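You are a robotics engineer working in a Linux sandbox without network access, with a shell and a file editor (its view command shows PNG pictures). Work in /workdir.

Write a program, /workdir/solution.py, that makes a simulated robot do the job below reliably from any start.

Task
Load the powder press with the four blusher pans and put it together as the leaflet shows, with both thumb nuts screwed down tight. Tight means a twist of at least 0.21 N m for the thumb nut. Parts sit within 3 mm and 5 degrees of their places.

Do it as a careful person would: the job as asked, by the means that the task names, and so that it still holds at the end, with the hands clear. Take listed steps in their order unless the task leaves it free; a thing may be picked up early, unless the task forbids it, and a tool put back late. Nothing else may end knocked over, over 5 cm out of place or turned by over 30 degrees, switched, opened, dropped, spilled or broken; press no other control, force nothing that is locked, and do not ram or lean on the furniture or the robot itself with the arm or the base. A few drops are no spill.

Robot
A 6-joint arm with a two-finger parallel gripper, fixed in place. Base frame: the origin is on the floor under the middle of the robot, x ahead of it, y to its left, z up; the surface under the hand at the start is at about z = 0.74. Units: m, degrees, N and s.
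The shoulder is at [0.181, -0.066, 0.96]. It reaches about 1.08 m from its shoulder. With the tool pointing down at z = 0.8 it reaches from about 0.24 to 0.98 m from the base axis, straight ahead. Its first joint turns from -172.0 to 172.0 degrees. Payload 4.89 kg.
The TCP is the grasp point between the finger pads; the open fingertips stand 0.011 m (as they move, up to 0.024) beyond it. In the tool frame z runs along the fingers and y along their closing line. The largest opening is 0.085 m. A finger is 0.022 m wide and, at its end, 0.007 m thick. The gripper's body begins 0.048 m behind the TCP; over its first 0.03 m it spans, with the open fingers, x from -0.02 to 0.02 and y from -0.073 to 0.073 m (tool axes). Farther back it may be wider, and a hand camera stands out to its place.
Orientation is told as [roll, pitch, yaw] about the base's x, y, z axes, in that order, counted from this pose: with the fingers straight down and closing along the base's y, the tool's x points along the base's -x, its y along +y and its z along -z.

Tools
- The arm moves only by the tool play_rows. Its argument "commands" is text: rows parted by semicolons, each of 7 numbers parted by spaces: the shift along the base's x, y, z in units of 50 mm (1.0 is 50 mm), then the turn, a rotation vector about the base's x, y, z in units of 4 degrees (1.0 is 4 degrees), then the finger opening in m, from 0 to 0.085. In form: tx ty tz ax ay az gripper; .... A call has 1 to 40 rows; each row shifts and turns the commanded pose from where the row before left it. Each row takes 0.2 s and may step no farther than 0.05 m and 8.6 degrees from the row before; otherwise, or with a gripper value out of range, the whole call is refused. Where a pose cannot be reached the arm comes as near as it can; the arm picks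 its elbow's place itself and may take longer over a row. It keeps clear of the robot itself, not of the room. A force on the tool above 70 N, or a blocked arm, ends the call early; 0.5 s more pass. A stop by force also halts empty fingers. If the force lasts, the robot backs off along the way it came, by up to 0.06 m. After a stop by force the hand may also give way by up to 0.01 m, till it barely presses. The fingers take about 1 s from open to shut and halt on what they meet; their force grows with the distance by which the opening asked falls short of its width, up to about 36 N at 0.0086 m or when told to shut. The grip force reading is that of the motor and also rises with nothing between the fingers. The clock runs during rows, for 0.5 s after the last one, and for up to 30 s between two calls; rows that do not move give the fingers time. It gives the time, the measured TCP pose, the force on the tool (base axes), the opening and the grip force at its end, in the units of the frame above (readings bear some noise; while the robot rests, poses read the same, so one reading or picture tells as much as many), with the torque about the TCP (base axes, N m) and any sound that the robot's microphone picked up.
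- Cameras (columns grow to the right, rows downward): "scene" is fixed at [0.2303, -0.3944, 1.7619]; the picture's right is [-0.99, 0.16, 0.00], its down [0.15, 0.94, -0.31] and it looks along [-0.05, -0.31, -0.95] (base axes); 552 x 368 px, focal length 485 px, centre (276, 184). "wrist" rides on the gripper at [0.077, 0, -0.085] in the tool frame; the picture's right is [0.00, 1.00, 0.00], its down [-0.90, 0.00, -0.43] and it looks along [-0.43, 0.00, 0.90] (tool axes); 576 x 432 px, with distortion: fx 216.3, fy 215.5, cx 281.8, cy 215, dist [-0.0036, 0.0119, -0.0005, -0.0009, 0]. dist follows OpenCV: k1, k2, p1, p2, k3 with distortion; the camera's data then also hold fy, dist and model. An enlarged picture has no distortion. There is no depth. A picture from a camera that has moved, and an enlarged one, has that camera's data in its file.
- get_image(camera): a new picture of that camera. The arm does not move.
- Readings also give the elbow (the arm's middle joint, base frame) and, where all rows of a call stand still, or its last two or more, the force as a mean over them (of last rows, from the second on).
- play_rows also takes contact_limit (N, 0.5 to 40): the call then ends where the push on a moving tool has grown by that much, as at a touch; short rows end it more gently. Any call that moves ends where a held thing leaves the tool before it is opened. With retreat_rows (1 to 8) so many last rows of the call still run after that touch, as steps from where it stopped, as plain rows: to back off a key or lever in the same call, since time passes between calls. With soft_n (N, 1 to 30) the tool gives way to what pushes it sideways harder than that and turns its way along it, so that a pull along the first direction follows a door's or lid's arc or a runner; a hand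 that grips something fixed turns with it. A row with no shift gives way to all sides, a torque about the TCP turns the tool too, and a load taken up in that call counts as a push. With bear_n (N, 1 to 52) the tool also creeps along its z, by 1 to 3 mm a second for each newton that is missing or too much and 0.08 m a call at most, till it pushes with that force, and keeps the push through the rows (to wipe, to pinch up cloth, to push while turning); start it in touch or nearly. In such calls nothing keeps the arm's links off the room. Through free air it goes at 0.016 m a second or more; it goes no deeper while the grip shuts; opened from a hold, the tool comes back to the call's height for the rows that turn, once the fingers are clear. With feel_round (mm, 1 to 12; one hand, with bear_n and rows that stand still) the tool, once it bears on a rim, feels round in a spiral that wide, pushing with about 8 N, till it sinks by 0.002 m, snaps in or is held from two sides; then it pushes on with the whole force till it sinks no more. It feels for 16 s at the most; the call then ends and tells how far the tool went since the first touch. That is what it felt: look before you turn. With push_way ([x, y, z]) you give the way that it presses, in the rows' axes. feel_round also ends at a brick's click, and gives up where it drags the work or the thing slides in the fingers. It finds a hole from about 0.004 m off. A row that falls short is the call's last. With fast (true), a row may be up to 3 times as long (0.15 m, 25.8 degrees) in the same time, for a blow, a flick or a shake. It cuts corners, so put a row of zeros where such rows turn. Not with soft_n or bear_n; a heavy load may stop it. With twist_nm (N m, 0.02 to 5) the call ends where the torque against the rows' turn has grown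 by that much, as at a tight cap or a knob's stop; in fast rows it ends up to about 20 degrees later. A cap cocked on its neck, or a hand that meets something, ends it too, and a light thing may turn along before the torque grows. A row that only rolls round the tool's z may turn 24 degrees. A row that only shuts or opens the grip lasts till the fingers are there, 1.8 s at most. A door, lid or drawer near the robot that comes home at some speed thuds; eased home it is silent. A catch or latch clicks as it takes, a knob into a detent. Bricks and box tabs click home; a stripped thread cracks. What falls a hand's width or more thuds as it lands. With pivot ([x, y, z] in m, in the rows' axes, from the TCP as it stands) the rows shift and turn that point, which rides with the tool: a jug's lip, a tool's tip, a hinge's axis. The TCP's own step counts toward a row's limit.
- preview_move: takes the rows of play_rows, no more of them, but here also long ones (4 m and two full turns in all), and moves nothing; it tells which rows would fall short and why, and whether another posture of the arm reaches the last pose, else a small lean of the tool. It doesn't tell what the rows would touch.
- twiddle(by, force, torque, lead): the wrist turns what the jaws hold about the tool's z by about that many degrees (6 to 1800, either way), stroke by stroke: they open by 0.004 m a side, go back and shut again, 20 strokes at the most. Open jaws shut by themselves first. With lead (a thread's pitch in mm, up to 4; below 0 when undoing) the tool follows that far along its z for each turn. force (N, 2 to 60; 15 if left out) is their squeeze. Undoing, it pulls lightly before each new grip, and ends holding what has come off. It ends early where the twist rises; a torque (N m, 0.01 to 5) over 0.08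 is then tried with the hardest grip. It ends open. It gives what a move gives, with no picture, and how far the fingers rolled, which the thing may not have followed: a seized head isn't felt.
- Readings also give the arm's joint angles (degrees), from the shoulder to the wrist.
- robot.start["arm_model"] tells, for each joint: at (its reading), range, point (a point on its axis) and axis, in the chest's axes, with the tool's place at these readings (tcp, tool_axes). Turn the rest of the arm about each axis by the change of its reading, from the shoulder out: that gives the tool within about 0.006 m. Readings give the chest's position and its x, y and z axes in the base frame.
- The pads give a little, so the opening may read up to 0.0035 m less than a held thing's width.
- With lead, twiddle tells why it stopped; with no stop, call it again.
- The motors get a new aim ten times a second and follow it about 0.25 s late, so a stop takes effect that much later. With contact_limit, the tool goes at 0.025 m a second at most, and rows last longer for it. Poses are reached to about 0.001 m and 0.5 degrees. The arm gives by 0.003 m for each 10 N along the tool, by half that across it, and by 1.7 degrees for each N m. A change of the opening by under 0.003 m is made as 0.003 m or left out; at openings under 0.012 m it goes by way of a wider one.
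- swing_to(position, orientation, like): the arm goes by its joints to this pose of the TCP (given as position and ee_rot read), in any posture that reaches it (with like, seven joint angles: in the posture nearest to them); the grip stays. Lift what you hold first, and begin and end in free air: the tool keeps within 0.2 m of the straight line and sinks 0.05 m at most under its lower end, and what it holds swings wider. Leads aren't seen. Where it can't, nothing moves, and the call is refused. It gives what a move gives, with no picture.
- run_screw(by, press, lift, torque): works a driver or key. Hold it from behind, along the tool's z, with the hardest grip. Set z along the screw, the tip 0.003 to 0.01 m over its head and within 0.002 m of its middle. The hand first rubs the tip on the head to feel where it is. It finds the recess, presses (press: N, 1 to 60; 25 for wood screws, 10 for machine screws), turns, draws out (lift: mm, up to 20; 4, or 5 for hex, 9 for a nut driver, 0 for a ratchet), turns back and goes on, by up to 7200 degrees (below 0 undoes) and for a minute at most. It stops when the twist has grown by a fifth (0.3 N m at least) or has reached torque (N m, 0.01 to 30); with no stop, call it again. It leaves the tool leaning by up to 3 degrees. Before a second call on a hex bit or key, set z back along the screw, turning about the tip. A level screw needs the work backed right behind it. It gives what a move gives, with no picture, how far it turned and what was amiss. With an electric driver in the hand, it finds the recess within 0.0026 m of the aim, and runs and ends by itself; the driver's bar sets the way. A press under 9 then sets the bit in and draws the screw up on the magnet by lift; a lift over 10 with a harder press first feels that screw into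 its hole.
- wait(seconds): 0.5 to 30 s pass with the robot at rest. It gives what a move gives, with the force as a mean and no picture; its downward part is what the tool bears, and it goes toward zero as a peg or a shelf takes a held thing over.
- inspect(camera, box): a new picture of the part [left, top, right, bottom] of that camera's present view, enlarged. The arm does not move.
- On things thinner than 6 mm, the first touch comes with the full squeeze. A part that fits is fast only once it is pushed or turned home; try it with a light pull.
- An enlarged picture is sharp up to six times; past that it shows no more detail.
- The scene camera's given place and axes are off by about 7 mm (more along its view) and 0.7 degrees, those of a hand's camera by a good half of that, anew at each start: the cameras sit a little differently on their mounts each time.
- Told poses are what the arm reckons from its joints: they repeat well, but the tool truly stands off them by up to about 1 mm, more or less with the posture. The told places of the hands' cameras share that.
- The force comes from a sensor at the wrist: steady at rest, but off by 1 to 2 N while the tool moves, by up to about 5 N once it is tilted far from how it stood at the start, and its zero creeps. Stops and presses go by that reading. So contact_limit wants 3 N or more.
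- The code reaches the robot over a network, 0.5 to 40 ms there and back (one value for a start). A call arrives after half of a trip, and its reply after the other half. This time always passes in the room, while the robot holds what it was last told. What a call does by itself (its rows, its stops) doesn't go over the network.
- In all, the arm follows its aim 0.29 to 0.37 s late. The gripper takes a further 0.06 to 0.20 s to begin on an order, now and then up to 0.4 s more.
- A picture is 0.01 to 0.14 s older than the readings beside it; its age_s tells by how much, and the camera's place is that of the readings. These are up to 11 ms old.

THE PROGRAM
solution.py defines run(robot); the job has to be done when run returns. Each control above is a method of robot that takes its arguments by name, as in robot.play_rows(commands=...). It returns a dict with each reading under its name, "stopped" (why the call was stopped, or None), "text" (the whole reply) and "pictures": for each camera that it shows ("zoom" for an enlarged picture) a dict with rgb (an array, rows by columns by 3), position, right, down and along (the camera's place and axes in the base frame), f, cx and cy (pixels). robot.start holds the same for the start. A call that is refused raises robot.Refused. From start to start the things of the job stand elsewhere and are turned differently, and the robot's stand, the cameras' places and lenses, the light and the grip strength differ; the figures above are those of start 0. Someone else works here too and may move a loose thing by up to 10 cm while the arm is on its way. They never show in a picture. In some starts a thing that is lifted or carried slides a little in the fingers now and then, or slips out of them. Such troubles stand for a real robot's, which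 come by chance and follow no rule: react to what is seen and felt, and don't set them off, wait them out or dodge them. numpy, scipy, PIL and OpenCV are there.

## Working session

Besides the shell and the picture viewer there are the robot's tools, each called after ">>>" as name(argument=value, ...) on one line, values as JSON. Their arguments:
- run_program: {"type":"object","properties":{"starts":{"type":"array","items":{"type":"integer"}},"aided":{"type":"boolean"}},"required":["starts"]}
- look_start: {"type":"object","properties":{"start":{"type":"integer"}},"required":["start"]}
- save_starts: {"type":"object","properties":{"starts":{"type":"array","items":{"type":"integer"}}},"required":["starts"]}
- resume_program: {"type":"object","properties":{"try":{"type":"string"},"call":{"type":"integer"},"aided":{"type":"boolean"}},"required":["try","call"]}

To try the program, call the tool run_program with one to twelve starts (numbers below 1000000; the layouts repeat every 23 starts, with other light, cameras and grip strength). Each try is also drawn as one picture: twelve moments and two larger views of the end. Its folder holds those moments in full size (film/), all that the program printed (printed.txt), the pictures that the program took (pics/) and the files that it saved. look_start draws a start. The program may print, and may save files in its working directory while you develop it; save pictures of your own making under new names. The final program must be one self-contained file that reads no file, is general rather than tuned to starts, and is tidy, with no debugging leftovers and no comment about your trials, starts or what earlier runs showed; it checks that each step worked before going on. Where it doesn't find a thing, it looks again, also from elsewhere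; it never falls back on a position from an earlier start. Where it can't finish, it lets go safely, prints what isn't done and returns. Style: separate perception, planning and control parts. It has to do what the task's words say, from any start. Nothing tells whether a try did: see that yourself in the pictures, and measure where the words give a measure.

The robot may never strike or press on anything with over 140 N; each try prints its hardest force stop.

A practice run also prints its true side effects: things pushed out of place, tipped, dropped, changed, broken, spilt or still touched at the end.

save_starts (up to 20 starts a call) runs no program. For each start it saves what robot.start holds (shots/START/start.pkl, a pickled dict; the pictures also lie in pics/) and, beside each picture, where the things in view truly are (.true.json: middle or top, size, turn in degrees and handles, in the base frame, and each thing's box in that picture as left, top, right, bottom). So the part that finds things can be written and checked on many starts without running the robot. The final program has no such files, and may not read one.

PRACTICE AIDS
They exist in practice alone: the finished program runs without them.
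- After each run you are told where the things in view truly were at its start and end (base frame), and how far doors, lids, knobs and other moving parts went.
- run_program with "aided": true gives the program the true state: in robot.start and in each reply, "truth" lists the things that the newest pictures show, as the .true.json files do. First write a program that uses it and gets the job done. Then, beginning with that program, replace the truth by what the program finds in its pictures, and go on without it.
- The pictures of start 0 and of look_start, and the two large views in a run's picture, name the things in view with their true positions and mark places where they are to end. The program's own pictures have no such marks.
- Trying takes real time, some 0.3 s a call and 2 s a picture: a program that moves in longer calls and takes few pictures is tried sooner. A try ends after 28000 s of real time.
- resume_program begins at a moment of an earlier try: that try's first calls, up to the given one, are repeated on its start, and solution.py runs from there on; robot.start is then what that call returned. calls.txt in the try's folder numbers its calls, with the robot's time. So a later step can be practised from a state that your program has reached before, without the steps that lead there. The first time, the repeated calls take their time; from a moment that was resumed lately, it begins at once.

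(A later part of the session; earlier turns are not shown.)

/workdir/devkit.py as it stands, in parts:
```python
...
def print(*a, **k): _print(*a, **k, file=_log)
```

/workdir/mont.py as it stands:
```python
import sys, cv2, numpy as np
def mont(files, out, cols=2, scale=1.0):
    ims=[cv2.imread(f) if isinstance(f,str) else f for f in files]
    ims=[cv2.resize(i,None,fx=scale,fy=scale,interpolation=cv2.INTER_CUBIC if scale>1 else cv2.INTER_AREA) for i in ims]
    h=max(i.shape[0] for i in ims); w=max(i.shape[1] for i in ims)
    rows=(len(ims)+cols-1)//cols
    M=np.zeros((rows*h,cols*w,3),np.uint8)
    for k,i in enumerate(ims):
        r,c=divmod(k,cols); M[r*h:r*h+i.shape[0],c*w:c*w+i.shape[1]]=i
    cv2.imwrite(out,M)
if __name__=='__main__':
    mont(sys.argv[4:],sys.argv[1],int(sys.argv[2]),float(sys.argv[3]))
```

View /workdir/tmp/ends_a.png

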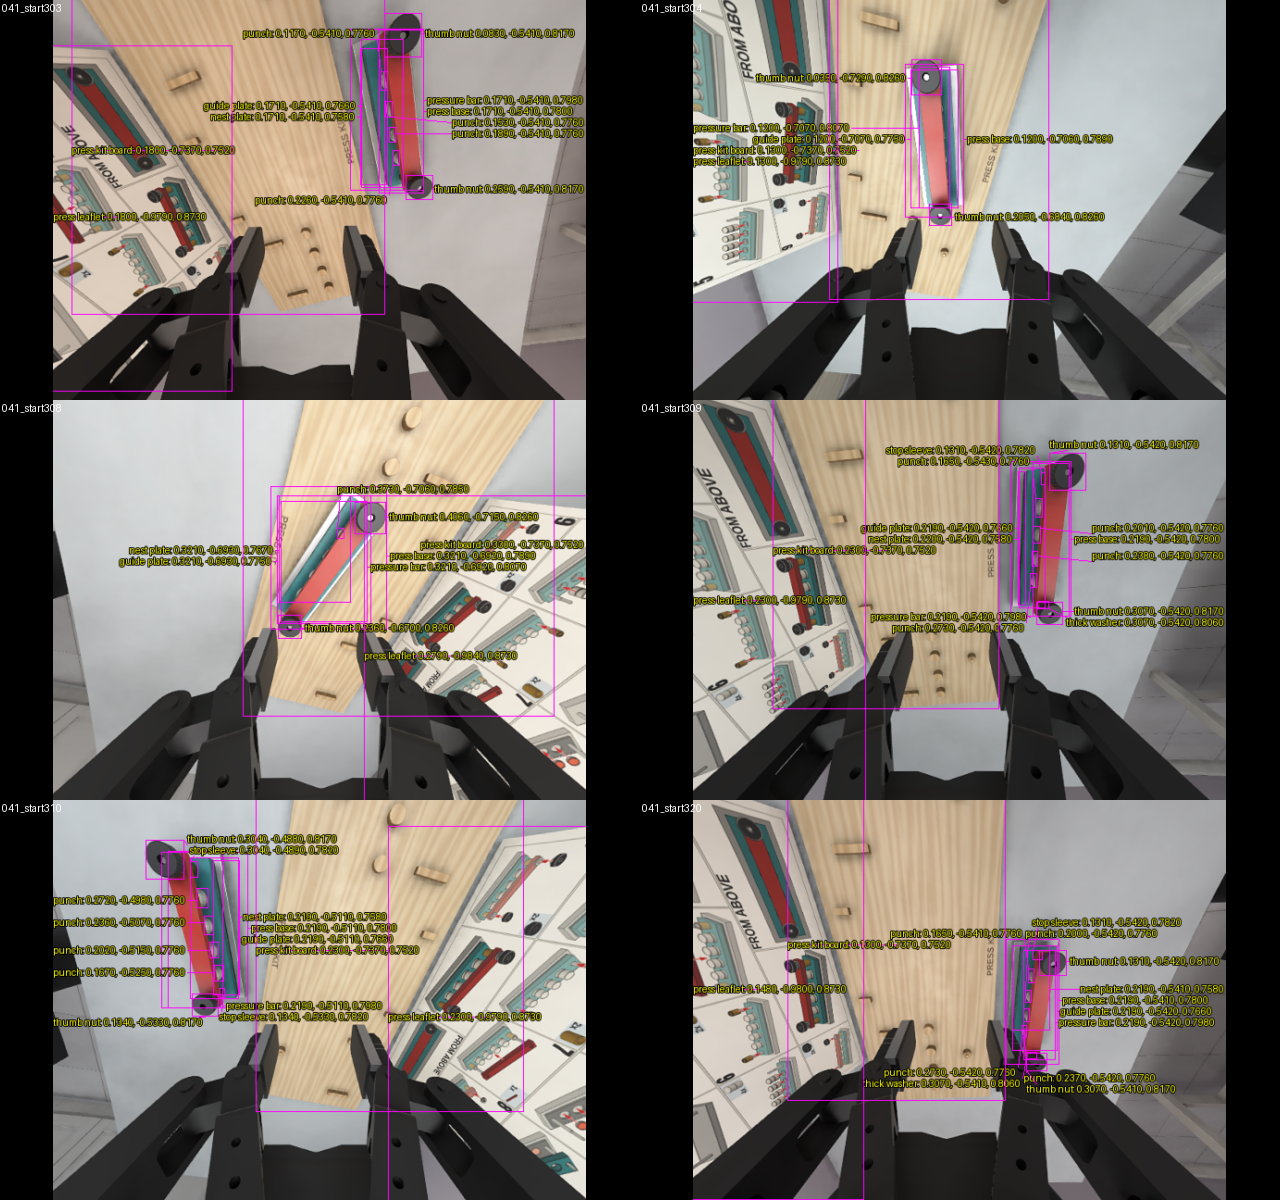

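View /workdir/tmp/ends_b.png

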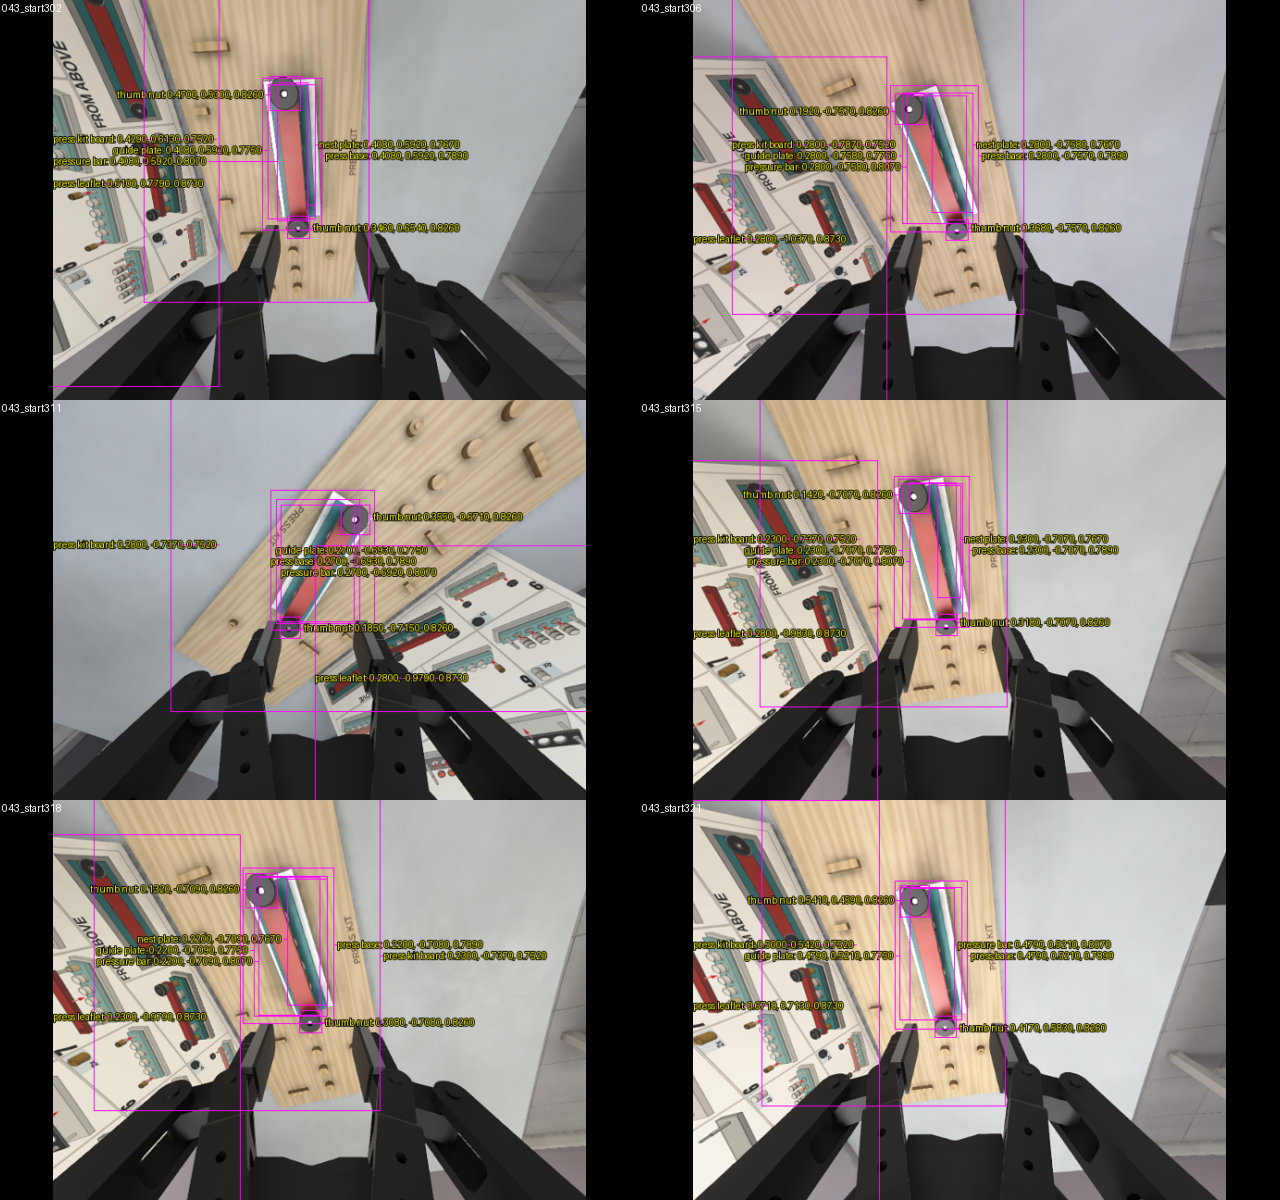

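```bash
cd /workdir && cat src/e_job.py
```

```text
BOARD_TOP_GUESS = 749.0
SURVEYS = (((-130, 20), (130, 20)), ((-250, 130), (200, 130)), ((-330, -40), (330, -10), (0, 220)))
CALIBRATION_TURNS = ((-90, 0, 0, 250), (-90, -15, 0, 190), (-50, 0, 18, 180), (0, 0, 0, 170), (0, 0, -18, 180),
                     (0, 22, 0, 200), (60, 0, 0, 180), (-130, 0, -18, 180), (-180, 0, 0, 170), (-180, 15, 15, 200))


class Lookout:
    """Takes the cameras to where they are needed and keeps the scene up to date."""

    def __init__(self, arm, scene, pilot):
        self.arm, self.scene, self.pilot = arm, scene, pilot
        self.doubts = []    # parts that a survey showed and a close look didn't

    # ------------------------------------------------------------ the whole bench

    def get_bearings(self):
        """Find the board and the long parts, calibrate the hand camera, then find the small parts."""
        scene = self.scene
        self.find_bench()
        self.pilot.unflip()
        wide, close = self.survey_pictures(SURVEYS[0])
        heights = [Part(BOARD, scene.board.shifted(UP * dz)) for dz in range(-24, 25, 8)]
        scene.board = locate(heights, wide, 40, freedom(5, 8, 0, 1), tries=4).pose
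        scene.leaflet = find_leaflet(scene, wide)
        self.note_long_parts(wide, close)
        plate = self.calibrate_camera()
        for view in wide + close:
            view.camera = view.tool @ self.arm.mount
        foot = plate.pose.p[2] - plate.kind.height / 2
        board = Part(BOARD, scene.board.shifted(UP * (foot - scene.support(plate))))
        scene.board = max((locate([board], wide + close, reach, freedom(5, 0, 0, 1)) for reach in (12, 25, 45)),
                          key=lambda found: found.score).pose
        scene.leaflet = find_leaflet(scene, wide)
        scene.press = None
        self.note_long_parts(wide, close)
        self.note_small_parts(wide, close)

    def find_bench(self):
        """Find the board from the fixed camera, moving the arm out of its way if need be."""
        start = self.arm.aim
        for swing in (0, 30, -30):
            aside = flat((0, 0, 0), swing) @ start
            if swing and self.arm.reaches([aside]):
                self.arm.move(aside)
            board = find_board(self.arm.overview(), BOARD_TOP_GUESS)
            if board.score > SURE:
                self.scene.board = board.pose
                self.scene.leaflet = block(560, 316, 5).placed(board.pose @ LEAFLET_PLACE)
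                return
        raise NotFound('the board was not found')

    def survey_pictures(self, places):
        """Whole and enlarged pictures of the bench from high over the given places."""
        wide, close = [], []
        for x, y in places:
            if self.pilot.go(stance(self.scene.spot(x * share, y, height), heading(self.scene.board.x) - 90)
                             for share in (1, 0.7, 0.4, 0) for height in (330, 260)):
                self.open_wide()
                wide.append(self.arm.picture((0, 0, *WRIST_SIZE)))
                close += [self.arm.picture((u, v, u + 208, v + 156)) for u in (0, 184, 368) for v in (0, 130)]
        if not wide:
            raise Trouble('no place to look from was in reach')
        return wide, close

    def open_wide(self):
        """Get empty fingers out of the camera's way."""
        if self.arm.opening < 84 and not self.arm.held:
            self.arm.fingers(85)

    def calibrate_camera(self):
        """Look at a plate from all round to learn how the hand camera sits; returns that plate."""
        for attempt, kind in enumerate((GUIDE, NEST, GUIDE, BAR)):
            if attempt:
                self.note_long_parts(*self.survey_pictures(SURVEYS[0]))
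            for plate in self.scene.loose(kind):
                views = []
                for yaw, tilt, roll, distance in CALIBRATION_TURNS:
                    axes = stance((0, 0, 0), heading(self.scene.board.x) + yaw, tilt, roll).R
                    if self.pilot.go(viewpoints(plate.pose.p, axes, distance)):
                        views.append(self.arm.picture_of(plate.outline(), 14))
                found = calibrate(views, plate)
                if found:
                    self.arm.mount, plate.pose = found
                    return plate
        raise NotFound('no plate was seen well enough to calibrate the hand camera')

    def note_long_parts(self, wide, close):
        scene = self.scene
        plates = list(filter(None, (find_long_part(scene, kind, wide, close) for kind in RACKS if scene.needed(kind))))
        press = find_long_part(scene, scene.press.kind if scene.press else BASE, wide, close)
        if not scene.press:
            scene.press = press
        elif press and all(apart(press.pose.p, plate.pose.p) > 25 for plate in plates):
            known, shift = scene.press.pose, apart(press.pose.p, scene.press.pose.p)
            if shift < 200 and (shift > 5 or abs(press.pose.y @ known.x) > 0.07):
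                scene.press.pose = press.pose.turned(UP * 180 * (press.pose.x @ known.x < 0))
        scene.parts = [scene.press, *plates] if scene.press else plates

    def note_small_parts(self, wide, close):
        self.keep_surest(find_small_parts(self.scene, list(filter(self.scene.needed, SMALL_KINDS)), wide, close))

    def keep_surest(self, found):
        """Add as many of the parts to the scene as are still needed."""
        for part in found:
            if any(part.kind is other.kind and apart(part.pose.p, other.pose.p) < 15 for other in self.doubts):
                part.score /= 2
        for kind in SMALL_KINDS:
            self.scene.parts += [part for part in distinct(found) if part.kind is kind][:self.scene.needed(kind)]

    def search(self, kind):
        """Look the bench over again, from one place after another, until all parts of this kind show clearly."""
        def complete():
            clear = sum(part.score > (CLEAR if kind.round else SURE) for part in scene.loose(kind))
            return clear >= max(scene.needed(kind), 1)

        scene, wide, close, aboard = self.scene, [], [], []
        for places in SURVEYS:
            more = self.survey_pictures(places)
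            wide, close = wide + more[0], close + more[1]
            self.note_long_parts(wide, close)
            self.note_small_parts(wide, close)
            if kind.round and not complete():
                scene.parts = [part for part in scene.parts if part.kind is not kind]
                if places is SURVEYS[0]:
                    hosts = [part for part in scene.parts if not part.kind.round]
                    aboard = [part for host in hosts for part in self.search_on(host, kind)]
                self.keep_surest(find_small_parts(scene, [kind], wide, close) + aboard)
            if complete():
                return
        if not scene.loose(kind):
            raise NotFound('no %s was found' % kind.name)

    def search_on(self, host, kind):
        """The small parts of a kind that lie on the press or on a plate, or close beside it."""
        scene, views = self.scene, []
        for side in (-1, 1):
            turns = [stance((0, 0, 0), heading(host.pose.x) + swing).R for swing in (90 * side, 0, 180)]
            if self.pilot.go(goal for R in turns for goal in viewpoints(host.pose.p, R, 220, 20 * side)):
                views += [self.arm.picture_of(host.pose.apply(grid((0, end), (-45, 45), (0, 50))), 12)
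                          for end in (-125, 125)]
        rows = [y for y in (0, -26, 26, -50, 50) if abs(y) < host.kind.width / 2 + 20]
        found = find_near(scene, [kind], host.pose.apply(grid(np.arange(-112, 113, 28), rows, [0])), views)
        if host is scene.press and kind in (PAN, PUNCH):
            found += filter(None, (find_at_seat(scene, *step, views) for step in scene.to_do if step[0] is kind))
        return found

    # ------------------------------------------------------------ single parts

    def look_at(self, part, axes):
        """A close picture of a part, with the tool turned about as `axes` say; none if out of reach."""
        yaw = stance_angles(Pose(R=axes))[0]
        turns = [axes] + [stance((0, 0, 0), yaw + swing, tilt).R for tilt in (0, 25, 50) for swing in (0, 90, -90, 180)]
        distance = 165 if part.kind.round else 200
        if not self.pilot.go(goal for R in turns for goal in viewpoints(part.pose.p, R, distance)):
            return []
        self.open_wide()
        return [self.arm.picture_of(part.outline(), 24)]

    def refind(self, part, views, reach):
        """Update a loose part from close pictures; returns whether they show it."""
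        screens = self.scene.solids(without=[part])
        found = refine(part, views, RESTING, screens)
        if part.kind.round:
            fresh = identify(self.scene, [part.kind], part.pose.p, views, reach, screens)
        else:
            turns = [Part(part.kind, part.pose.turned(UP * yaw)) for yaw in (0, -3, 3)]
            fresh = locate(turns, views, reach, freedom(3, 2, 1.5, 2), screens)
        if fresh and fresh.score > found.score - 0.05:
            found = fresh
        if not looks_right(found, views, screens):
            return False
        part.pose, part.score = levelled(found, 4 if part.kind.round else 1.2), found.score
        return True

    def confirm(self, part, axes):
        """Find a part from close by, from further sides too if it shows poorly; returns the pictures."""
        views, shown = [], False
        for swing in (0, 90, -90):
            views += self.look_at(part, rotation(UP * swing) @ axes)
            shown = bool(views) and self.refind(part, views, 20)
            if shown and part.score > 0.55:
                break
        if views and (not shown or part.kind.round and part.score < CLEAR):
            self.doubts.append(part)
            raise Trouble('the %s is not where it was seen' % part.kind.name)
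        return views

    def check_hand(self):
        """See how the held part sits in the fingers."""
        arm = self.arm
        if arm.width < arm.opening + 1:
            arm.lose_grip()
        arm.held = find_in_hand(arm.held, arm.picture_of(arm.pose.apply(arm.held.outline()), 12)) or arm.held

    # ------------------------------------------------------------ the press

    def press_picture(self, middle=0.0, half=108.0):
        """A picture of a stretch of the press, with the held part counted as a screen."""
        press = self.scene.press
        stretch = np.clip((middle - half, middle + half), -108, 108)
        top = max(press.kind.marks[len(BASE.marks):, 2], default=8) + 15 if half < 100 else STUD_TIP + 12
        view = self.arm.picture_of(press.pose.apply(grid(stretch, (-36, 36), (0, top))), 10)
        view.screens += [solid.placed(view.tool) for solid in self.arm.load()]
        return view

    def press_in(self, views, turning=True, screens=()):
        """The pose of the press in the pictures; a picture of a short stretch can't tell its turn."""
        press = self.scene.press
        guesses = [Part(press.kind, press.pose.turned(UP * yaw)) for yaw in ((0, -2, 2) if turning else (0,))]
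        found = locate(guesses, views, 8, freedom(2, 0.7, 0, turning), [*self.scene.solids(without=[press]), *screens])
        if found.score < SURE:
            raise Trouble('the press is not where it was seen')
        return found.pose

    def refind_press(self):
        """Look from high up whether the press has been moved."""
        place = self.scene.board.local(self.scene.press.pose.p)[:2]
        self.note_long_parts(*self.survey_pictures([*SURVEYS[0], place]))

    def along_press(self):
        """The nearer of the two tool yaws that lie along the press."""
        yaw = heading(self.scene.press.pose.x)
        return yaw + 180 * (abs(wrap(stance_angles(self.arm.aim)[0] - yaw)) > 90)

    def inspect_seat(self, kind, centre):
        """Update the place of the press; returns the part that sits in a seat or hangs over it, or None."""
        scene, views = self.scene, []
        turns = [stance((0, 0, 0), self.along_press() + swing).R for swing in (0, 180, 90, -90)]
        if self.pilot.go(goal for R in turns for goal in viewpoints(scene.seat(centre).p, R, 190, 30)):
            self.open_wide()
            views.append(self.press_picture(centre[0], kind.length + 5))
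        if self.pilot.go(goal for R in turns for goal in viewpoints(scene.press.pose.p + 35 * R[:, 0], R, 235, -24)):
            views.append(self.press_picture())
            if kind.round:
                views.append(self.press_picture(centre[0], kind.length + 5))
        scene.press.pose = self.press_in(views, screens=Part(kind, scene.seat(centre)).solids())
        found = find_at_seat(scene, kind, centre, views)
        if found and is_seated(found, scene.seat(centre)):
            whole = Part(scene.press.kind.plus(kind, centre), scene.press.pose)
            scene.press.pose = refine(whole, views, freedom(2, 0.7, 0, 1)).pose
        return found


# The way of a pan's middle, outward and upward from a stud's tip, that raises one edge and carries the other round.
SWIVEL = ((-11, 18), (-11, -12), (-11, 18), (22, 18), (22, 1.5), (-10, 1.5), (-10, -1), (-10, 18))


class Handler:
    """Takes parts, carries them and puts them down."""

    def __init__(self, arm, scene, pilot, lookout):
        self.arm, self.scene, self.pilot, self.lookout = arm, scene, pilot, lookout
        self.spare_places = itertools.cycle(SPARE_PLACES)

    def choose_grip(self, part, centre):
        """The best grip that the arm can reach and that lets the part go to its seat, if it has one; or None."""
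        scene = self.scene
        handy = heading(scene.press.pose.x) + 180 * (centre[0] < 0) if centre else heading(scene.board.x)
        usable = (grip for grip in grips(scene, part, handy)
                  if not centre or grip.rest is not None or serves(scene, grip, part, centre))
        for grip in itertools.islice(usable, 40):
            if self.pilot.route(grip.hover, [grip.tool, grip.tool.shifted(UP * 25)], grip.approach):
                return grip
        return None

    def line_up(self, part, centre):
        """Look at a part closely and bring the hand over it; returns the grip, set to where the part is."""
        grip = self.choose_grip(part, centre)
        axes = (grip.tool if grip else stance((0, 0, 0), heading(self.scene.board.x))).R
        views = self.lookout.confirm(part, axes)
        for _ in range(4):
            grip, planned = self.choose_grip(part, centre), part.pose
            if not grip:
                if part.kind not in RACKS or not self.shove(part):
                    break
                views = self.lookout.confirm(part, axes)
                continue
            if grip.approach < self.arm.opening:
                self.arm.fingers(grip.approach)
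            if self.pilot.travel(grip.hover):
                latest = self.arm.picture_of(part.outline(), 14)
                shown = self.lookout.refind(part, views + [latest], 8)
                if not shown or refine(part, [latest], RESTING).score < SURE / 2:
< truncated lines 286-359 >
....held.pose.inverse(), self.scene.ground(kind, place.p)
            tool = tool.shifted(UP * max(ground - tool.apply(hand_points(arm.width))[:, 2].min(), 0))
            arm.move(tool.shifted(UP * 35))
            if not arm.creep(tool.shifted(UP * 6), 5):
                arm.creep(tool.shifted(-UP * 4), 5, step=2)
                part = Part(kind, (arm.pose @ arm.held.pose).at_height(place.p[2]), score=1.0)
                if not kind.round:
                    part.pose = flat(part.pose.p, heading(part.pose.x)).at_height(ground + kind.height / 2)
                arm.let_go(arm.width + 16, 50)
                self.scene.parts.append(part)
                return part
            self.pilot.rise(30)
            occupied.append(place)
        raise Trouble('no free place was found for the %s' % kind.name)

    def turn_over(self):
        """Swivel the held pan half a turn between the pads by brushing it past a stud's tip; returns its axes then."""
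        arm, press = self.arm, self.scene.press.pose
        for turn, x in itertools.product((0, 180), STUDS):
            tip = flat(press.apply((x, 0, STUD_TIP)), heading(press.x * x) + turn)
            first, *stops = (tip @ Pose((out, 0, up), TOOL_DOWN) @ Pose(-arm.held.pose.p) for out, up in SWIVEL)
            if self.pilot.travel(first, stops):
                seen = self.lookout.press_in([self.lookout.press_picture(x, 36)], turning=False)
                for stop in stops:
                    arm.creep(stop.shifted(seen.p - press.p), 15)
                arm.held.pose = Pose(arm.held.pose.p, TOOL_DOWN)
                self.lookout.check_hand()
                return (arm.pose @ arm.held.pose).R
        raise Trouble('the arm finds no way to turn the %s over' % PAN.name)

    def free_hand(self):
        """Put down whatever is held, the way it is turned now, and draw back."""
        self.pilot.rise(30)
        if self.arm.held:
            self.lookout.check_hand()
            part = Part(self.arm.held.kind, self.arm.pose @ self.arm.held.pose)
            self.set_down(levelled(part, 90).R, next(self.spare_places))

    def let_down_here(self):
        """The last resort: lower what is held until it rests on something, and let go of it there."""
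        arm = self.arm
        if arm.held:
            arm.creep(arm.aim.at_height(self.scene.table), 5)
            arm.let_go(arm.width + 12, 50)


# ======================================================================== the job

SNUG, TIGHT = 0.3, 0.42     # N m; both lie over the 0.21 that is asked for
NUT_ON_THREAD = 7.3         # how far over its seat a nut meets the thread
NUDGES = ((0, 0), (0, 0), (0, 0), (0.7, 0), (-0.7, 0), (0, 0.7), (0, -0.7), (0, 0))


class Job:
    """The leaflet's steps, each one checked and, after a trouble, taken up again."""

    def __init__(self, robot):
        self.arm, self.scene = Arm(robot), Scene()
        self.pilot = Pilot(self.arm, self.scene)
        self.lookout = Lookout(self.arm, self.scene, self.pilot)
        self.handler = Handler(self.arm, self.scene, self.pilot, self.lookout)

    def do(self):
        self.persist(lambda again: self.lookout.get_bearings())
        self.persist(self.steady_base)
        while self.scene.to_do:
            self.persist(self.fit_next)
        self.persist(self.check_nuts)

    def persist(self, step):
        """Do a step; after a trouble free the hand and do it again, telling it so."""
        for attempt in range(8):
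            try:
                if attempt:
                    self.handler.free_hand()
                return step(attempt > 0)
            except Trouble as trouble:
                if isinstance(trouble, NotFound) and attempt > 1 or attempt == 7:
                    raise

    def leave(self):
        """End with empty fingers, high over the bench."""
        for free_hand in (self.handler.free_hand, self.handler.let_down_here):
            with contextlib.suppress(Trouble):
                free_hand()
        if self.scene.board:
            yaws = stance_angles(self.arm.aim)[0], heading(self.scene.board.x)
            with contextlib.suppress(Trouble):
                self.pilot.go(stance(self.scene.spot(0, y, 250), yaw) for y in (60, 0, 120) for yaw in yaws)

    # ------------------------------------------------------------ the base

    def steady_base(self, again):
        """Move the base to a free level place if a stud stands beyond the board's edge or is hard to reach."""
        scene = self.scene
        if again or not scene.press:
            scene.press = None
            self.lookout.search(BASE)
        for _ in range(3):
            self.lookout.confirm(scene.press, stance((0, 0, 0), heading(scene.press.pose.x) + 90).R)
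            margins = scene.margin(scene.press.pose.apply(grid(STUDS, (-15, 15), [0])))
            if (angle_between(scene.press.pose.z, UP) < 2 and (margins.min() > 0 or margins.max() < -20)
                    and is_workable(scene.press.pose)):
                scene.press.pose = levelled(scene.press)
                self.lookout.inspect_seat(*STEPS[0])
                return
            self.handler.take(scene.press)
            scene.press = self.handler.set_down(EYE, WORK_PLACE, (0, 180, 15, -15, 165, 195))
        raise Trouble('the press base could not be set level')

    # ------------------------------------------------------------ one step of the leaflet

    def fit_next(self, again):
        kind, centre = self.scene.to_do[0]
        if again:
            self.lookout.refind_press()
            if any([self.finish(*step) for step in list(self.scene.to_do) if step[0] is kind]):
                self.scene.parts = [self.scene.press]
                if self.scene.to_do:
                    self.lookout.search(self.scene.to_do[0][0])
                return
        if again or not self.scene.loose(kind):
            self.lookout.search(kind)
        self.fetch(kind, centre)
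        if kind.round:
            self.insert(centre)
        else:
            self.bring_plate(centre)
            self.lower_plate(centre)
        if kind is NUT:
            self.screw_down(centre)
        self.arm.let_go(max(self.arm.opening, self.arm.width + 9), 45 if kind.round else 70)
        if not self.finish(kind, centre, tightened=True):
            raise Trouble('the %s is not in its seat' % kind.name)

    def fetch(self, kind, centre):
        """Get a part of this kind into the fingers, held so that it can go to its seat."""
        press = self.scene.press.pose
        part = min(self.scene.loose(kind), key=lambda part: (part.score < CLEAR, apart(part.pose.p, press.p)))
        for _ in range(5):
            grip = self.handler.take(part, centre)
            if grip.rest is None and not part.face_down:
                return
            part = self.handler.set_down(self.handler.turn_over() if grip.rest is None else grip.rest)
        raise Trouble('the %s could not be stood up' % kind.name)

    def insert(self, centre):
        """Lower the held round part until it is in its seat, or so far that it can only slide into it."""
        arm, scene, kind = self.arm, self.scene, self.arm.held.kind
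        entry = entry_height(kind, centre)
        for attempt, nudge in enumerate(NUDGES):
            place = self.handler.carry(seatings(scene.press, arm.held, centre), entry + 14)
            seen = self.lookout.press_in([self.lookout.press_picture(centre[0], kind.length + 10)], turning=False)
            tool = place.shifted(seen.p - scene.press.pose.p + (*nudge, 0)) @ arm.held.pose.inverse()
            floor = seen.p[2] + centre[2] + (1.75 if kind is PAN else -kind.height / 2)
            early = max(NUT_ON_THREAD * (kind is NUT), floor - tool.apply(hand_points(arm.width))[:, 2].min())
            arm.move(tool.shifted(UP * (entry + 5)))
            arm.creep(tool.shifted(UP * (early - 2.5)), 4 if kind in (PAN, NUT) else 7)
            miss = arm.pose.p - tool.p
            if miss[2] < early + 1.5 and (kind is not PAN or np.hypot(*miss[:2]) < 0.6 or attempt > 2):
                return
            arm.move(arm.aim.at_height(tool.p[2] + entry + 14), step=10, rest=1)
            self.lookout.check_hand()
        raise Trouble('the %s would not go in' % kind.name)

    def plate_seatings(self, centre):
        """The two ways for the held plate to lie in its seat, the nearer first."""
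        now = self.arm.pose @ self.arm.held.pose
        return sorted(seatings(self.scene.press, self.arm.held, centre), key=lambda place: -place.x @ now.x)

    def bring_plate(self, centre):
        """Hold the plate over the studs. As it hides the press there, check from beside it that this hasn't moved."""
        arm, press = self.arm, self.scene.press
        above = entry_height(arm.held.kind, centre) + 14
        beside = sorted((press.pose.y * side + UP * (above + 10) for side in (-65, 65)),
                        key=lambda shift: apart(press.pose.p + shift, arm.pose.p))
        if self.pilot.go(place.shifted(shift) @ arm.held.pose.inverse()
                         for place in self.plate_seatings(centre) for shift in beside):
            seen = self.lookout.press_in([self.lookout.press_picture()])
            if apart(seen.p, press.pose.p) > 2 or angle_between(seen.x, press.pose.x) > 1.2:
                press.pose = seen
        self.handler.carry(self.plate_seatings(centre), above)

    def lower_plate(self, centre):
        """Lower the held plate past the tips and the shoulders of the studs.

        An end that catches on such a ledge turns the plate in the fingers too easily to be felt,
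        so the camera checks it just below each, before it can wedge.
        """
        arm, kind, place = self.arm, self.arm.held.kind, self.plate_seatings(centre)[0]
        tips, shoulders = entry_height(kind, centre), STUD_STEP + kind.height / 2 - centre[2]

        def higher_end():
            return (arm.pose @ arm.held.pose).apply(grid(STUDS, [0], [0]))[:, 2].max() - place.p[2]

        for ledge in (tips, shoulders) if higher_end() > tips - 5 else (shoulders,):
            for nudge in NUDGES:
                for height in (ledge + 3, max(ledge - 5, 0)):
                    arm.creep(place.shifted((*nudge, height)) @ arm.held.pose.inverse(), 8)
                    self.lookout.check_hand()
                if higher_end() < height + 2.5:
                    break
            else:
                raise Trouble('the %s would not go over the studs' % kind.name)
        tool = place @ arm.held.pose.inverse()
        arm.creep(tool.shifted(UP * min(height, 6)), 8)
        arm.creep(tool.shifted(-UP * 1.5), 4, step=1.2)

    def finish(self, kind, centre, tightened=False):
        """Look at a seat and help home a part that hangs over it; returns whether the step is done."""
        for attempt in range(4):
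            part = self.lookout.inspect_seat(kind, centre)
            if not part or kind in (PAN, PUNCH) and not is_in_line(part, self.scene.seat(centre)):
                return False
            if is_seated(part, self.scene.seat(centre)) and (tightened or kind is not NUT):
                self.scene.tick_off(kind, centre)
                return True
            self.straddle(part, centre, 90 * (kind in (PAN, PUNCH, SLEEVE, WASHER) and attempt % 2))
            if kind is NUT:
                self.screw_down(centre)
                tightened = True
            elif kind.round:
                self.centre_and_lower(part, centre)
            else:
                self.handler.close_on(part, kind.width)
                self.lookout.check_hand()
                self.lower_plate(centre)
            self.arm.let_go(max(self.arm.opening, kind.width + 9), 50)
        return False

    def straddle(self, part, centre, swing=0):
        """Bring the open fingers down over a seat, round the part that sits or hangs there."""
        kind, opening = part.kind, part.kind.width + 12
        tips = max(part.pose.p[2] + kind.height / 2 - kind.depth, self.scene.ground(kind, part.pose.p) + 0.3)
        spot = self.scene.seat(centre).at_height(tips + finger_reach(kind.width)).p
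        self.arm.fingers(opening)
        for turn in (swing, swing + 180, 0, 180):
            tool = stance(spot, self.lookout.along_press() + turn)
            if (clearance(tool.apply(hand_points(opening)) + UP * 3, self.scene.obstacles()) > 1
                    and self.pilot.travel(tool.shifted(UP * 35), [tool])):
                self.arm.creep(tool, 6)
                return
        raise Trouble('the arm finds no way to the %s on the press' % kind.name)

    def centre_and_lower(self, part, centre):
        """Pinch the round part between the fingers over the middle of its seat and lower it."""
        self.arm.fingers(part.kind.width - 2)
        self.arm.creep(self.arm.aim.shifted(UP * (self.scene.seat(centre).p[2] - part.pose.p[2])), 6)

    # ------------------------------------------------------------ the nuts

    def screw_down(self, centre):
        """Run the nut between the fingers down its stud, following it with the hand, and tighten it."""
        arm, yaw = self.arm, stance_angles(self.arm.pose)[0]
        for _ in range(12):
            snug = arm.twist(480, SNUG)
            seat = self.scene.seat(centre)
            arm.move(stance((*seat.p[:2], arm.pose.p[2]), yaw), rest=1)
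            nut = find_at_seat(self.scene, NUT, centre, [self.lookout.press_picture(centre[0], 30)])
            if not nut:
                raise Trouble('the thumb nut is not on its stud')
            gap = max(nut.pose.p[2] - seat.p[2], 0)
            arm.move(stance(seat.p + UP * (gap + NUT.height / 2 - NUT.depth + finger_reach(NUT.width)), yaw))
            if snug and gap < 2:
                if self.tighten():
                    return
            elif snug:
                arm.twist(-360, TIGHT)
        raise Trouble('the thumb nut would not tighten')

    def tighten(self):
        """Give the nut a last twist; weak fingers slide round it before the higher torque is reached."""
        return self.arm.twist(120, TIGHT) or self.arm.twist(120, SNUG)

    def check_nuts(self, again):
        """Try both nuts once more, now that the other one bears on the bar too."""
        for kind, centre in STEPS[-2:]:
            self.lookout.inspect_seat(kind, centre)
            self.straddle(Part(kind, self.scene.seat(centre)), centre)
            if not self.tighten():
                self.screw_down(centre)
            self.arm.let_go(self.arm.opening, 50)


def run(robot):
    job = Job(robot)
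    try:
        job.do()
        print('The press is put together and both thumb nuts are tight.')
    except (Trouble, robot.Refused) as trouble:
        left = [kind.name for kind, _ in job.scene.to_do] or ['the last check of the thumb nuts']
        print('Stopped: %s. Not done: %s.' % (trouble, ', '.join(left)))
    with contextlib.suppress(robot.Refused):
        job.leave()
```

```bash
cd /workdir && cat pp.py; head -5 runs/041_start320/calls.txt; ls runs/041_start320/pics | head; grep -n -i -E "trial|earlier run|start [0-9]|debug|TODO|open\(|pickle|truth|imwrite|\.save\(" solution.py; python -m pyflakes solution.py 2>&1 | head
```

```text
# pp.py run cols scale n1 n2 a-b ...: montage of the saved pictures
import sys, glob, cv2, os
from mont import mont
ims=[]; fs={int(os.path.basename(f).split('_')[0]):f for f in glob.glob(f'runs/{sys.argv[1]}/pics/*.png')}
for t in sys.argv[4:]:
    a,_,b=t.partition('-')
    for n in sorted(fs):
        if int(a)<=n<=int(b or a):
            im=cv2.imread(fs[n]); cv2.putText(im,str(n),(5,30),0,1,(255,0,0),2); ims.append(im)
mont(ims,'tmp/a.png',int(sys.argv[2]),float(sys.argv[3]))
1 0.0 s get_image
2 0.3 s preview_move
3 3.6 s play_rows
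4 3.6 s inspect
5 3.6 s inspect
000_scene.json
000_scene.png
000_wrist.json
000_wrist.png
001_scene.json
001_scene.png
004_zoom.json
004_zoom.png
005_zoom.json
005_zoom.png
670:    trials = [(group, RESTING) for group in sorted(groups, key=lambda group: group[0].lying)]
672:        trials += [([leant for part in group for leant in leanings(part)], LEANING)
675:    for group, motions in trials:
python3.13: No module named pyflakes
```

```bash
cd /workdir && python - <<'E'
import glob,os
from PIL import Image, ImageDraw
ev={'043_start302':[99,447],'041_start310':[400],'041_start320':[150,265,462,623,898]}
rows=[]
for r,ts in ev.items():
    L=[l.split() for l in open(f'runs/{r}/calls.txt')]
    pics=sorted(glob.glob(f'runs/{r}/pics/*.png'),key=lambda f:int(os.path.basename(f).split('_')[0]))
    pics=[p for p in pics if int(os.path.basename(p).split('_')[0])>0]
    pc=[l for l in L if l[3] in('inspect','get_image')]
    print(r,len(pics),len(pc))
    for t in ts:
        idx=next(i for i,l in enumerate(pc) if float(l[1])>=t-1.5)
        print(t,[(l[0],l[1]) for l in pc[idx-5:idx+1]])
        rows.append((r,t,[(pics[i],pc[i][1]) for i in range(idx-5,idx)]))
for k in range(2):
    M=Image.new('RGB',(1500,4*225))
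    for j,(r,t,ps) in enumerate(rows[4*k:4*k+4]):
        for i,(p,tt) in enumerate(ps):
            im=Image.open(p).convert('RGB'); im.thumbnail((300,225))
            ImageDraw.Draw(im).text((2,2),f'{r[-3:]} t={tt} #{os.path.basename(p)[:4]}',fill=(0,0,255))
            M.paste(im,(i*300,j*225))
    M.save(f'tmp/ev{k}.png')
E
```

```text
043_start302 277 277
99 [('55', '74.2'), ('58', '77.5'), ('61', '79.4'), ('65', '84.0'), ('69', '85.5'), ('81', '99.2')]
447 [('437', '421.8'), ('440', '423.7'), ('441', '423.7'), ('445', '430.3'), ('449', '432.1'), ('461', '447.6')]
041_start310 249 249
400 [('383', '384.5'), ('386', '386.4'), ('387', '386.4'), ('391', '393.0'), ('395', '394.6'), ('400', '399.9')]
041_start320 429 429
150 [('94', '122.9'), ('97', '124.7'), ('101', '132.6'), ('105', '134.0'), ('112', '141.6'), ('121', '150.0')]
265 [('210', '251.8'), ('214', '254.1'), ('217', '255.4'), ('219', '256.9'), ('221', '258.5'), ('228', '265.8')]
462 [('413', '439.9'), ('414', '439.9'), ('418', '443.5'), ('422', '445.3'), ('429', '452.9'), ('438', '462.6')]
623 [('560', '601.2'), ('563', '603.0'), ('567', '606.1'), ('571', '607.7'), ('578', '615.9'), ('586', '623.6')]
898 [('854', '880.0'), ('855', '880.2'), ('865', '892.5'), ('868', '894.4'), ('869', '894.4'), ('872', '898.5')]
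```

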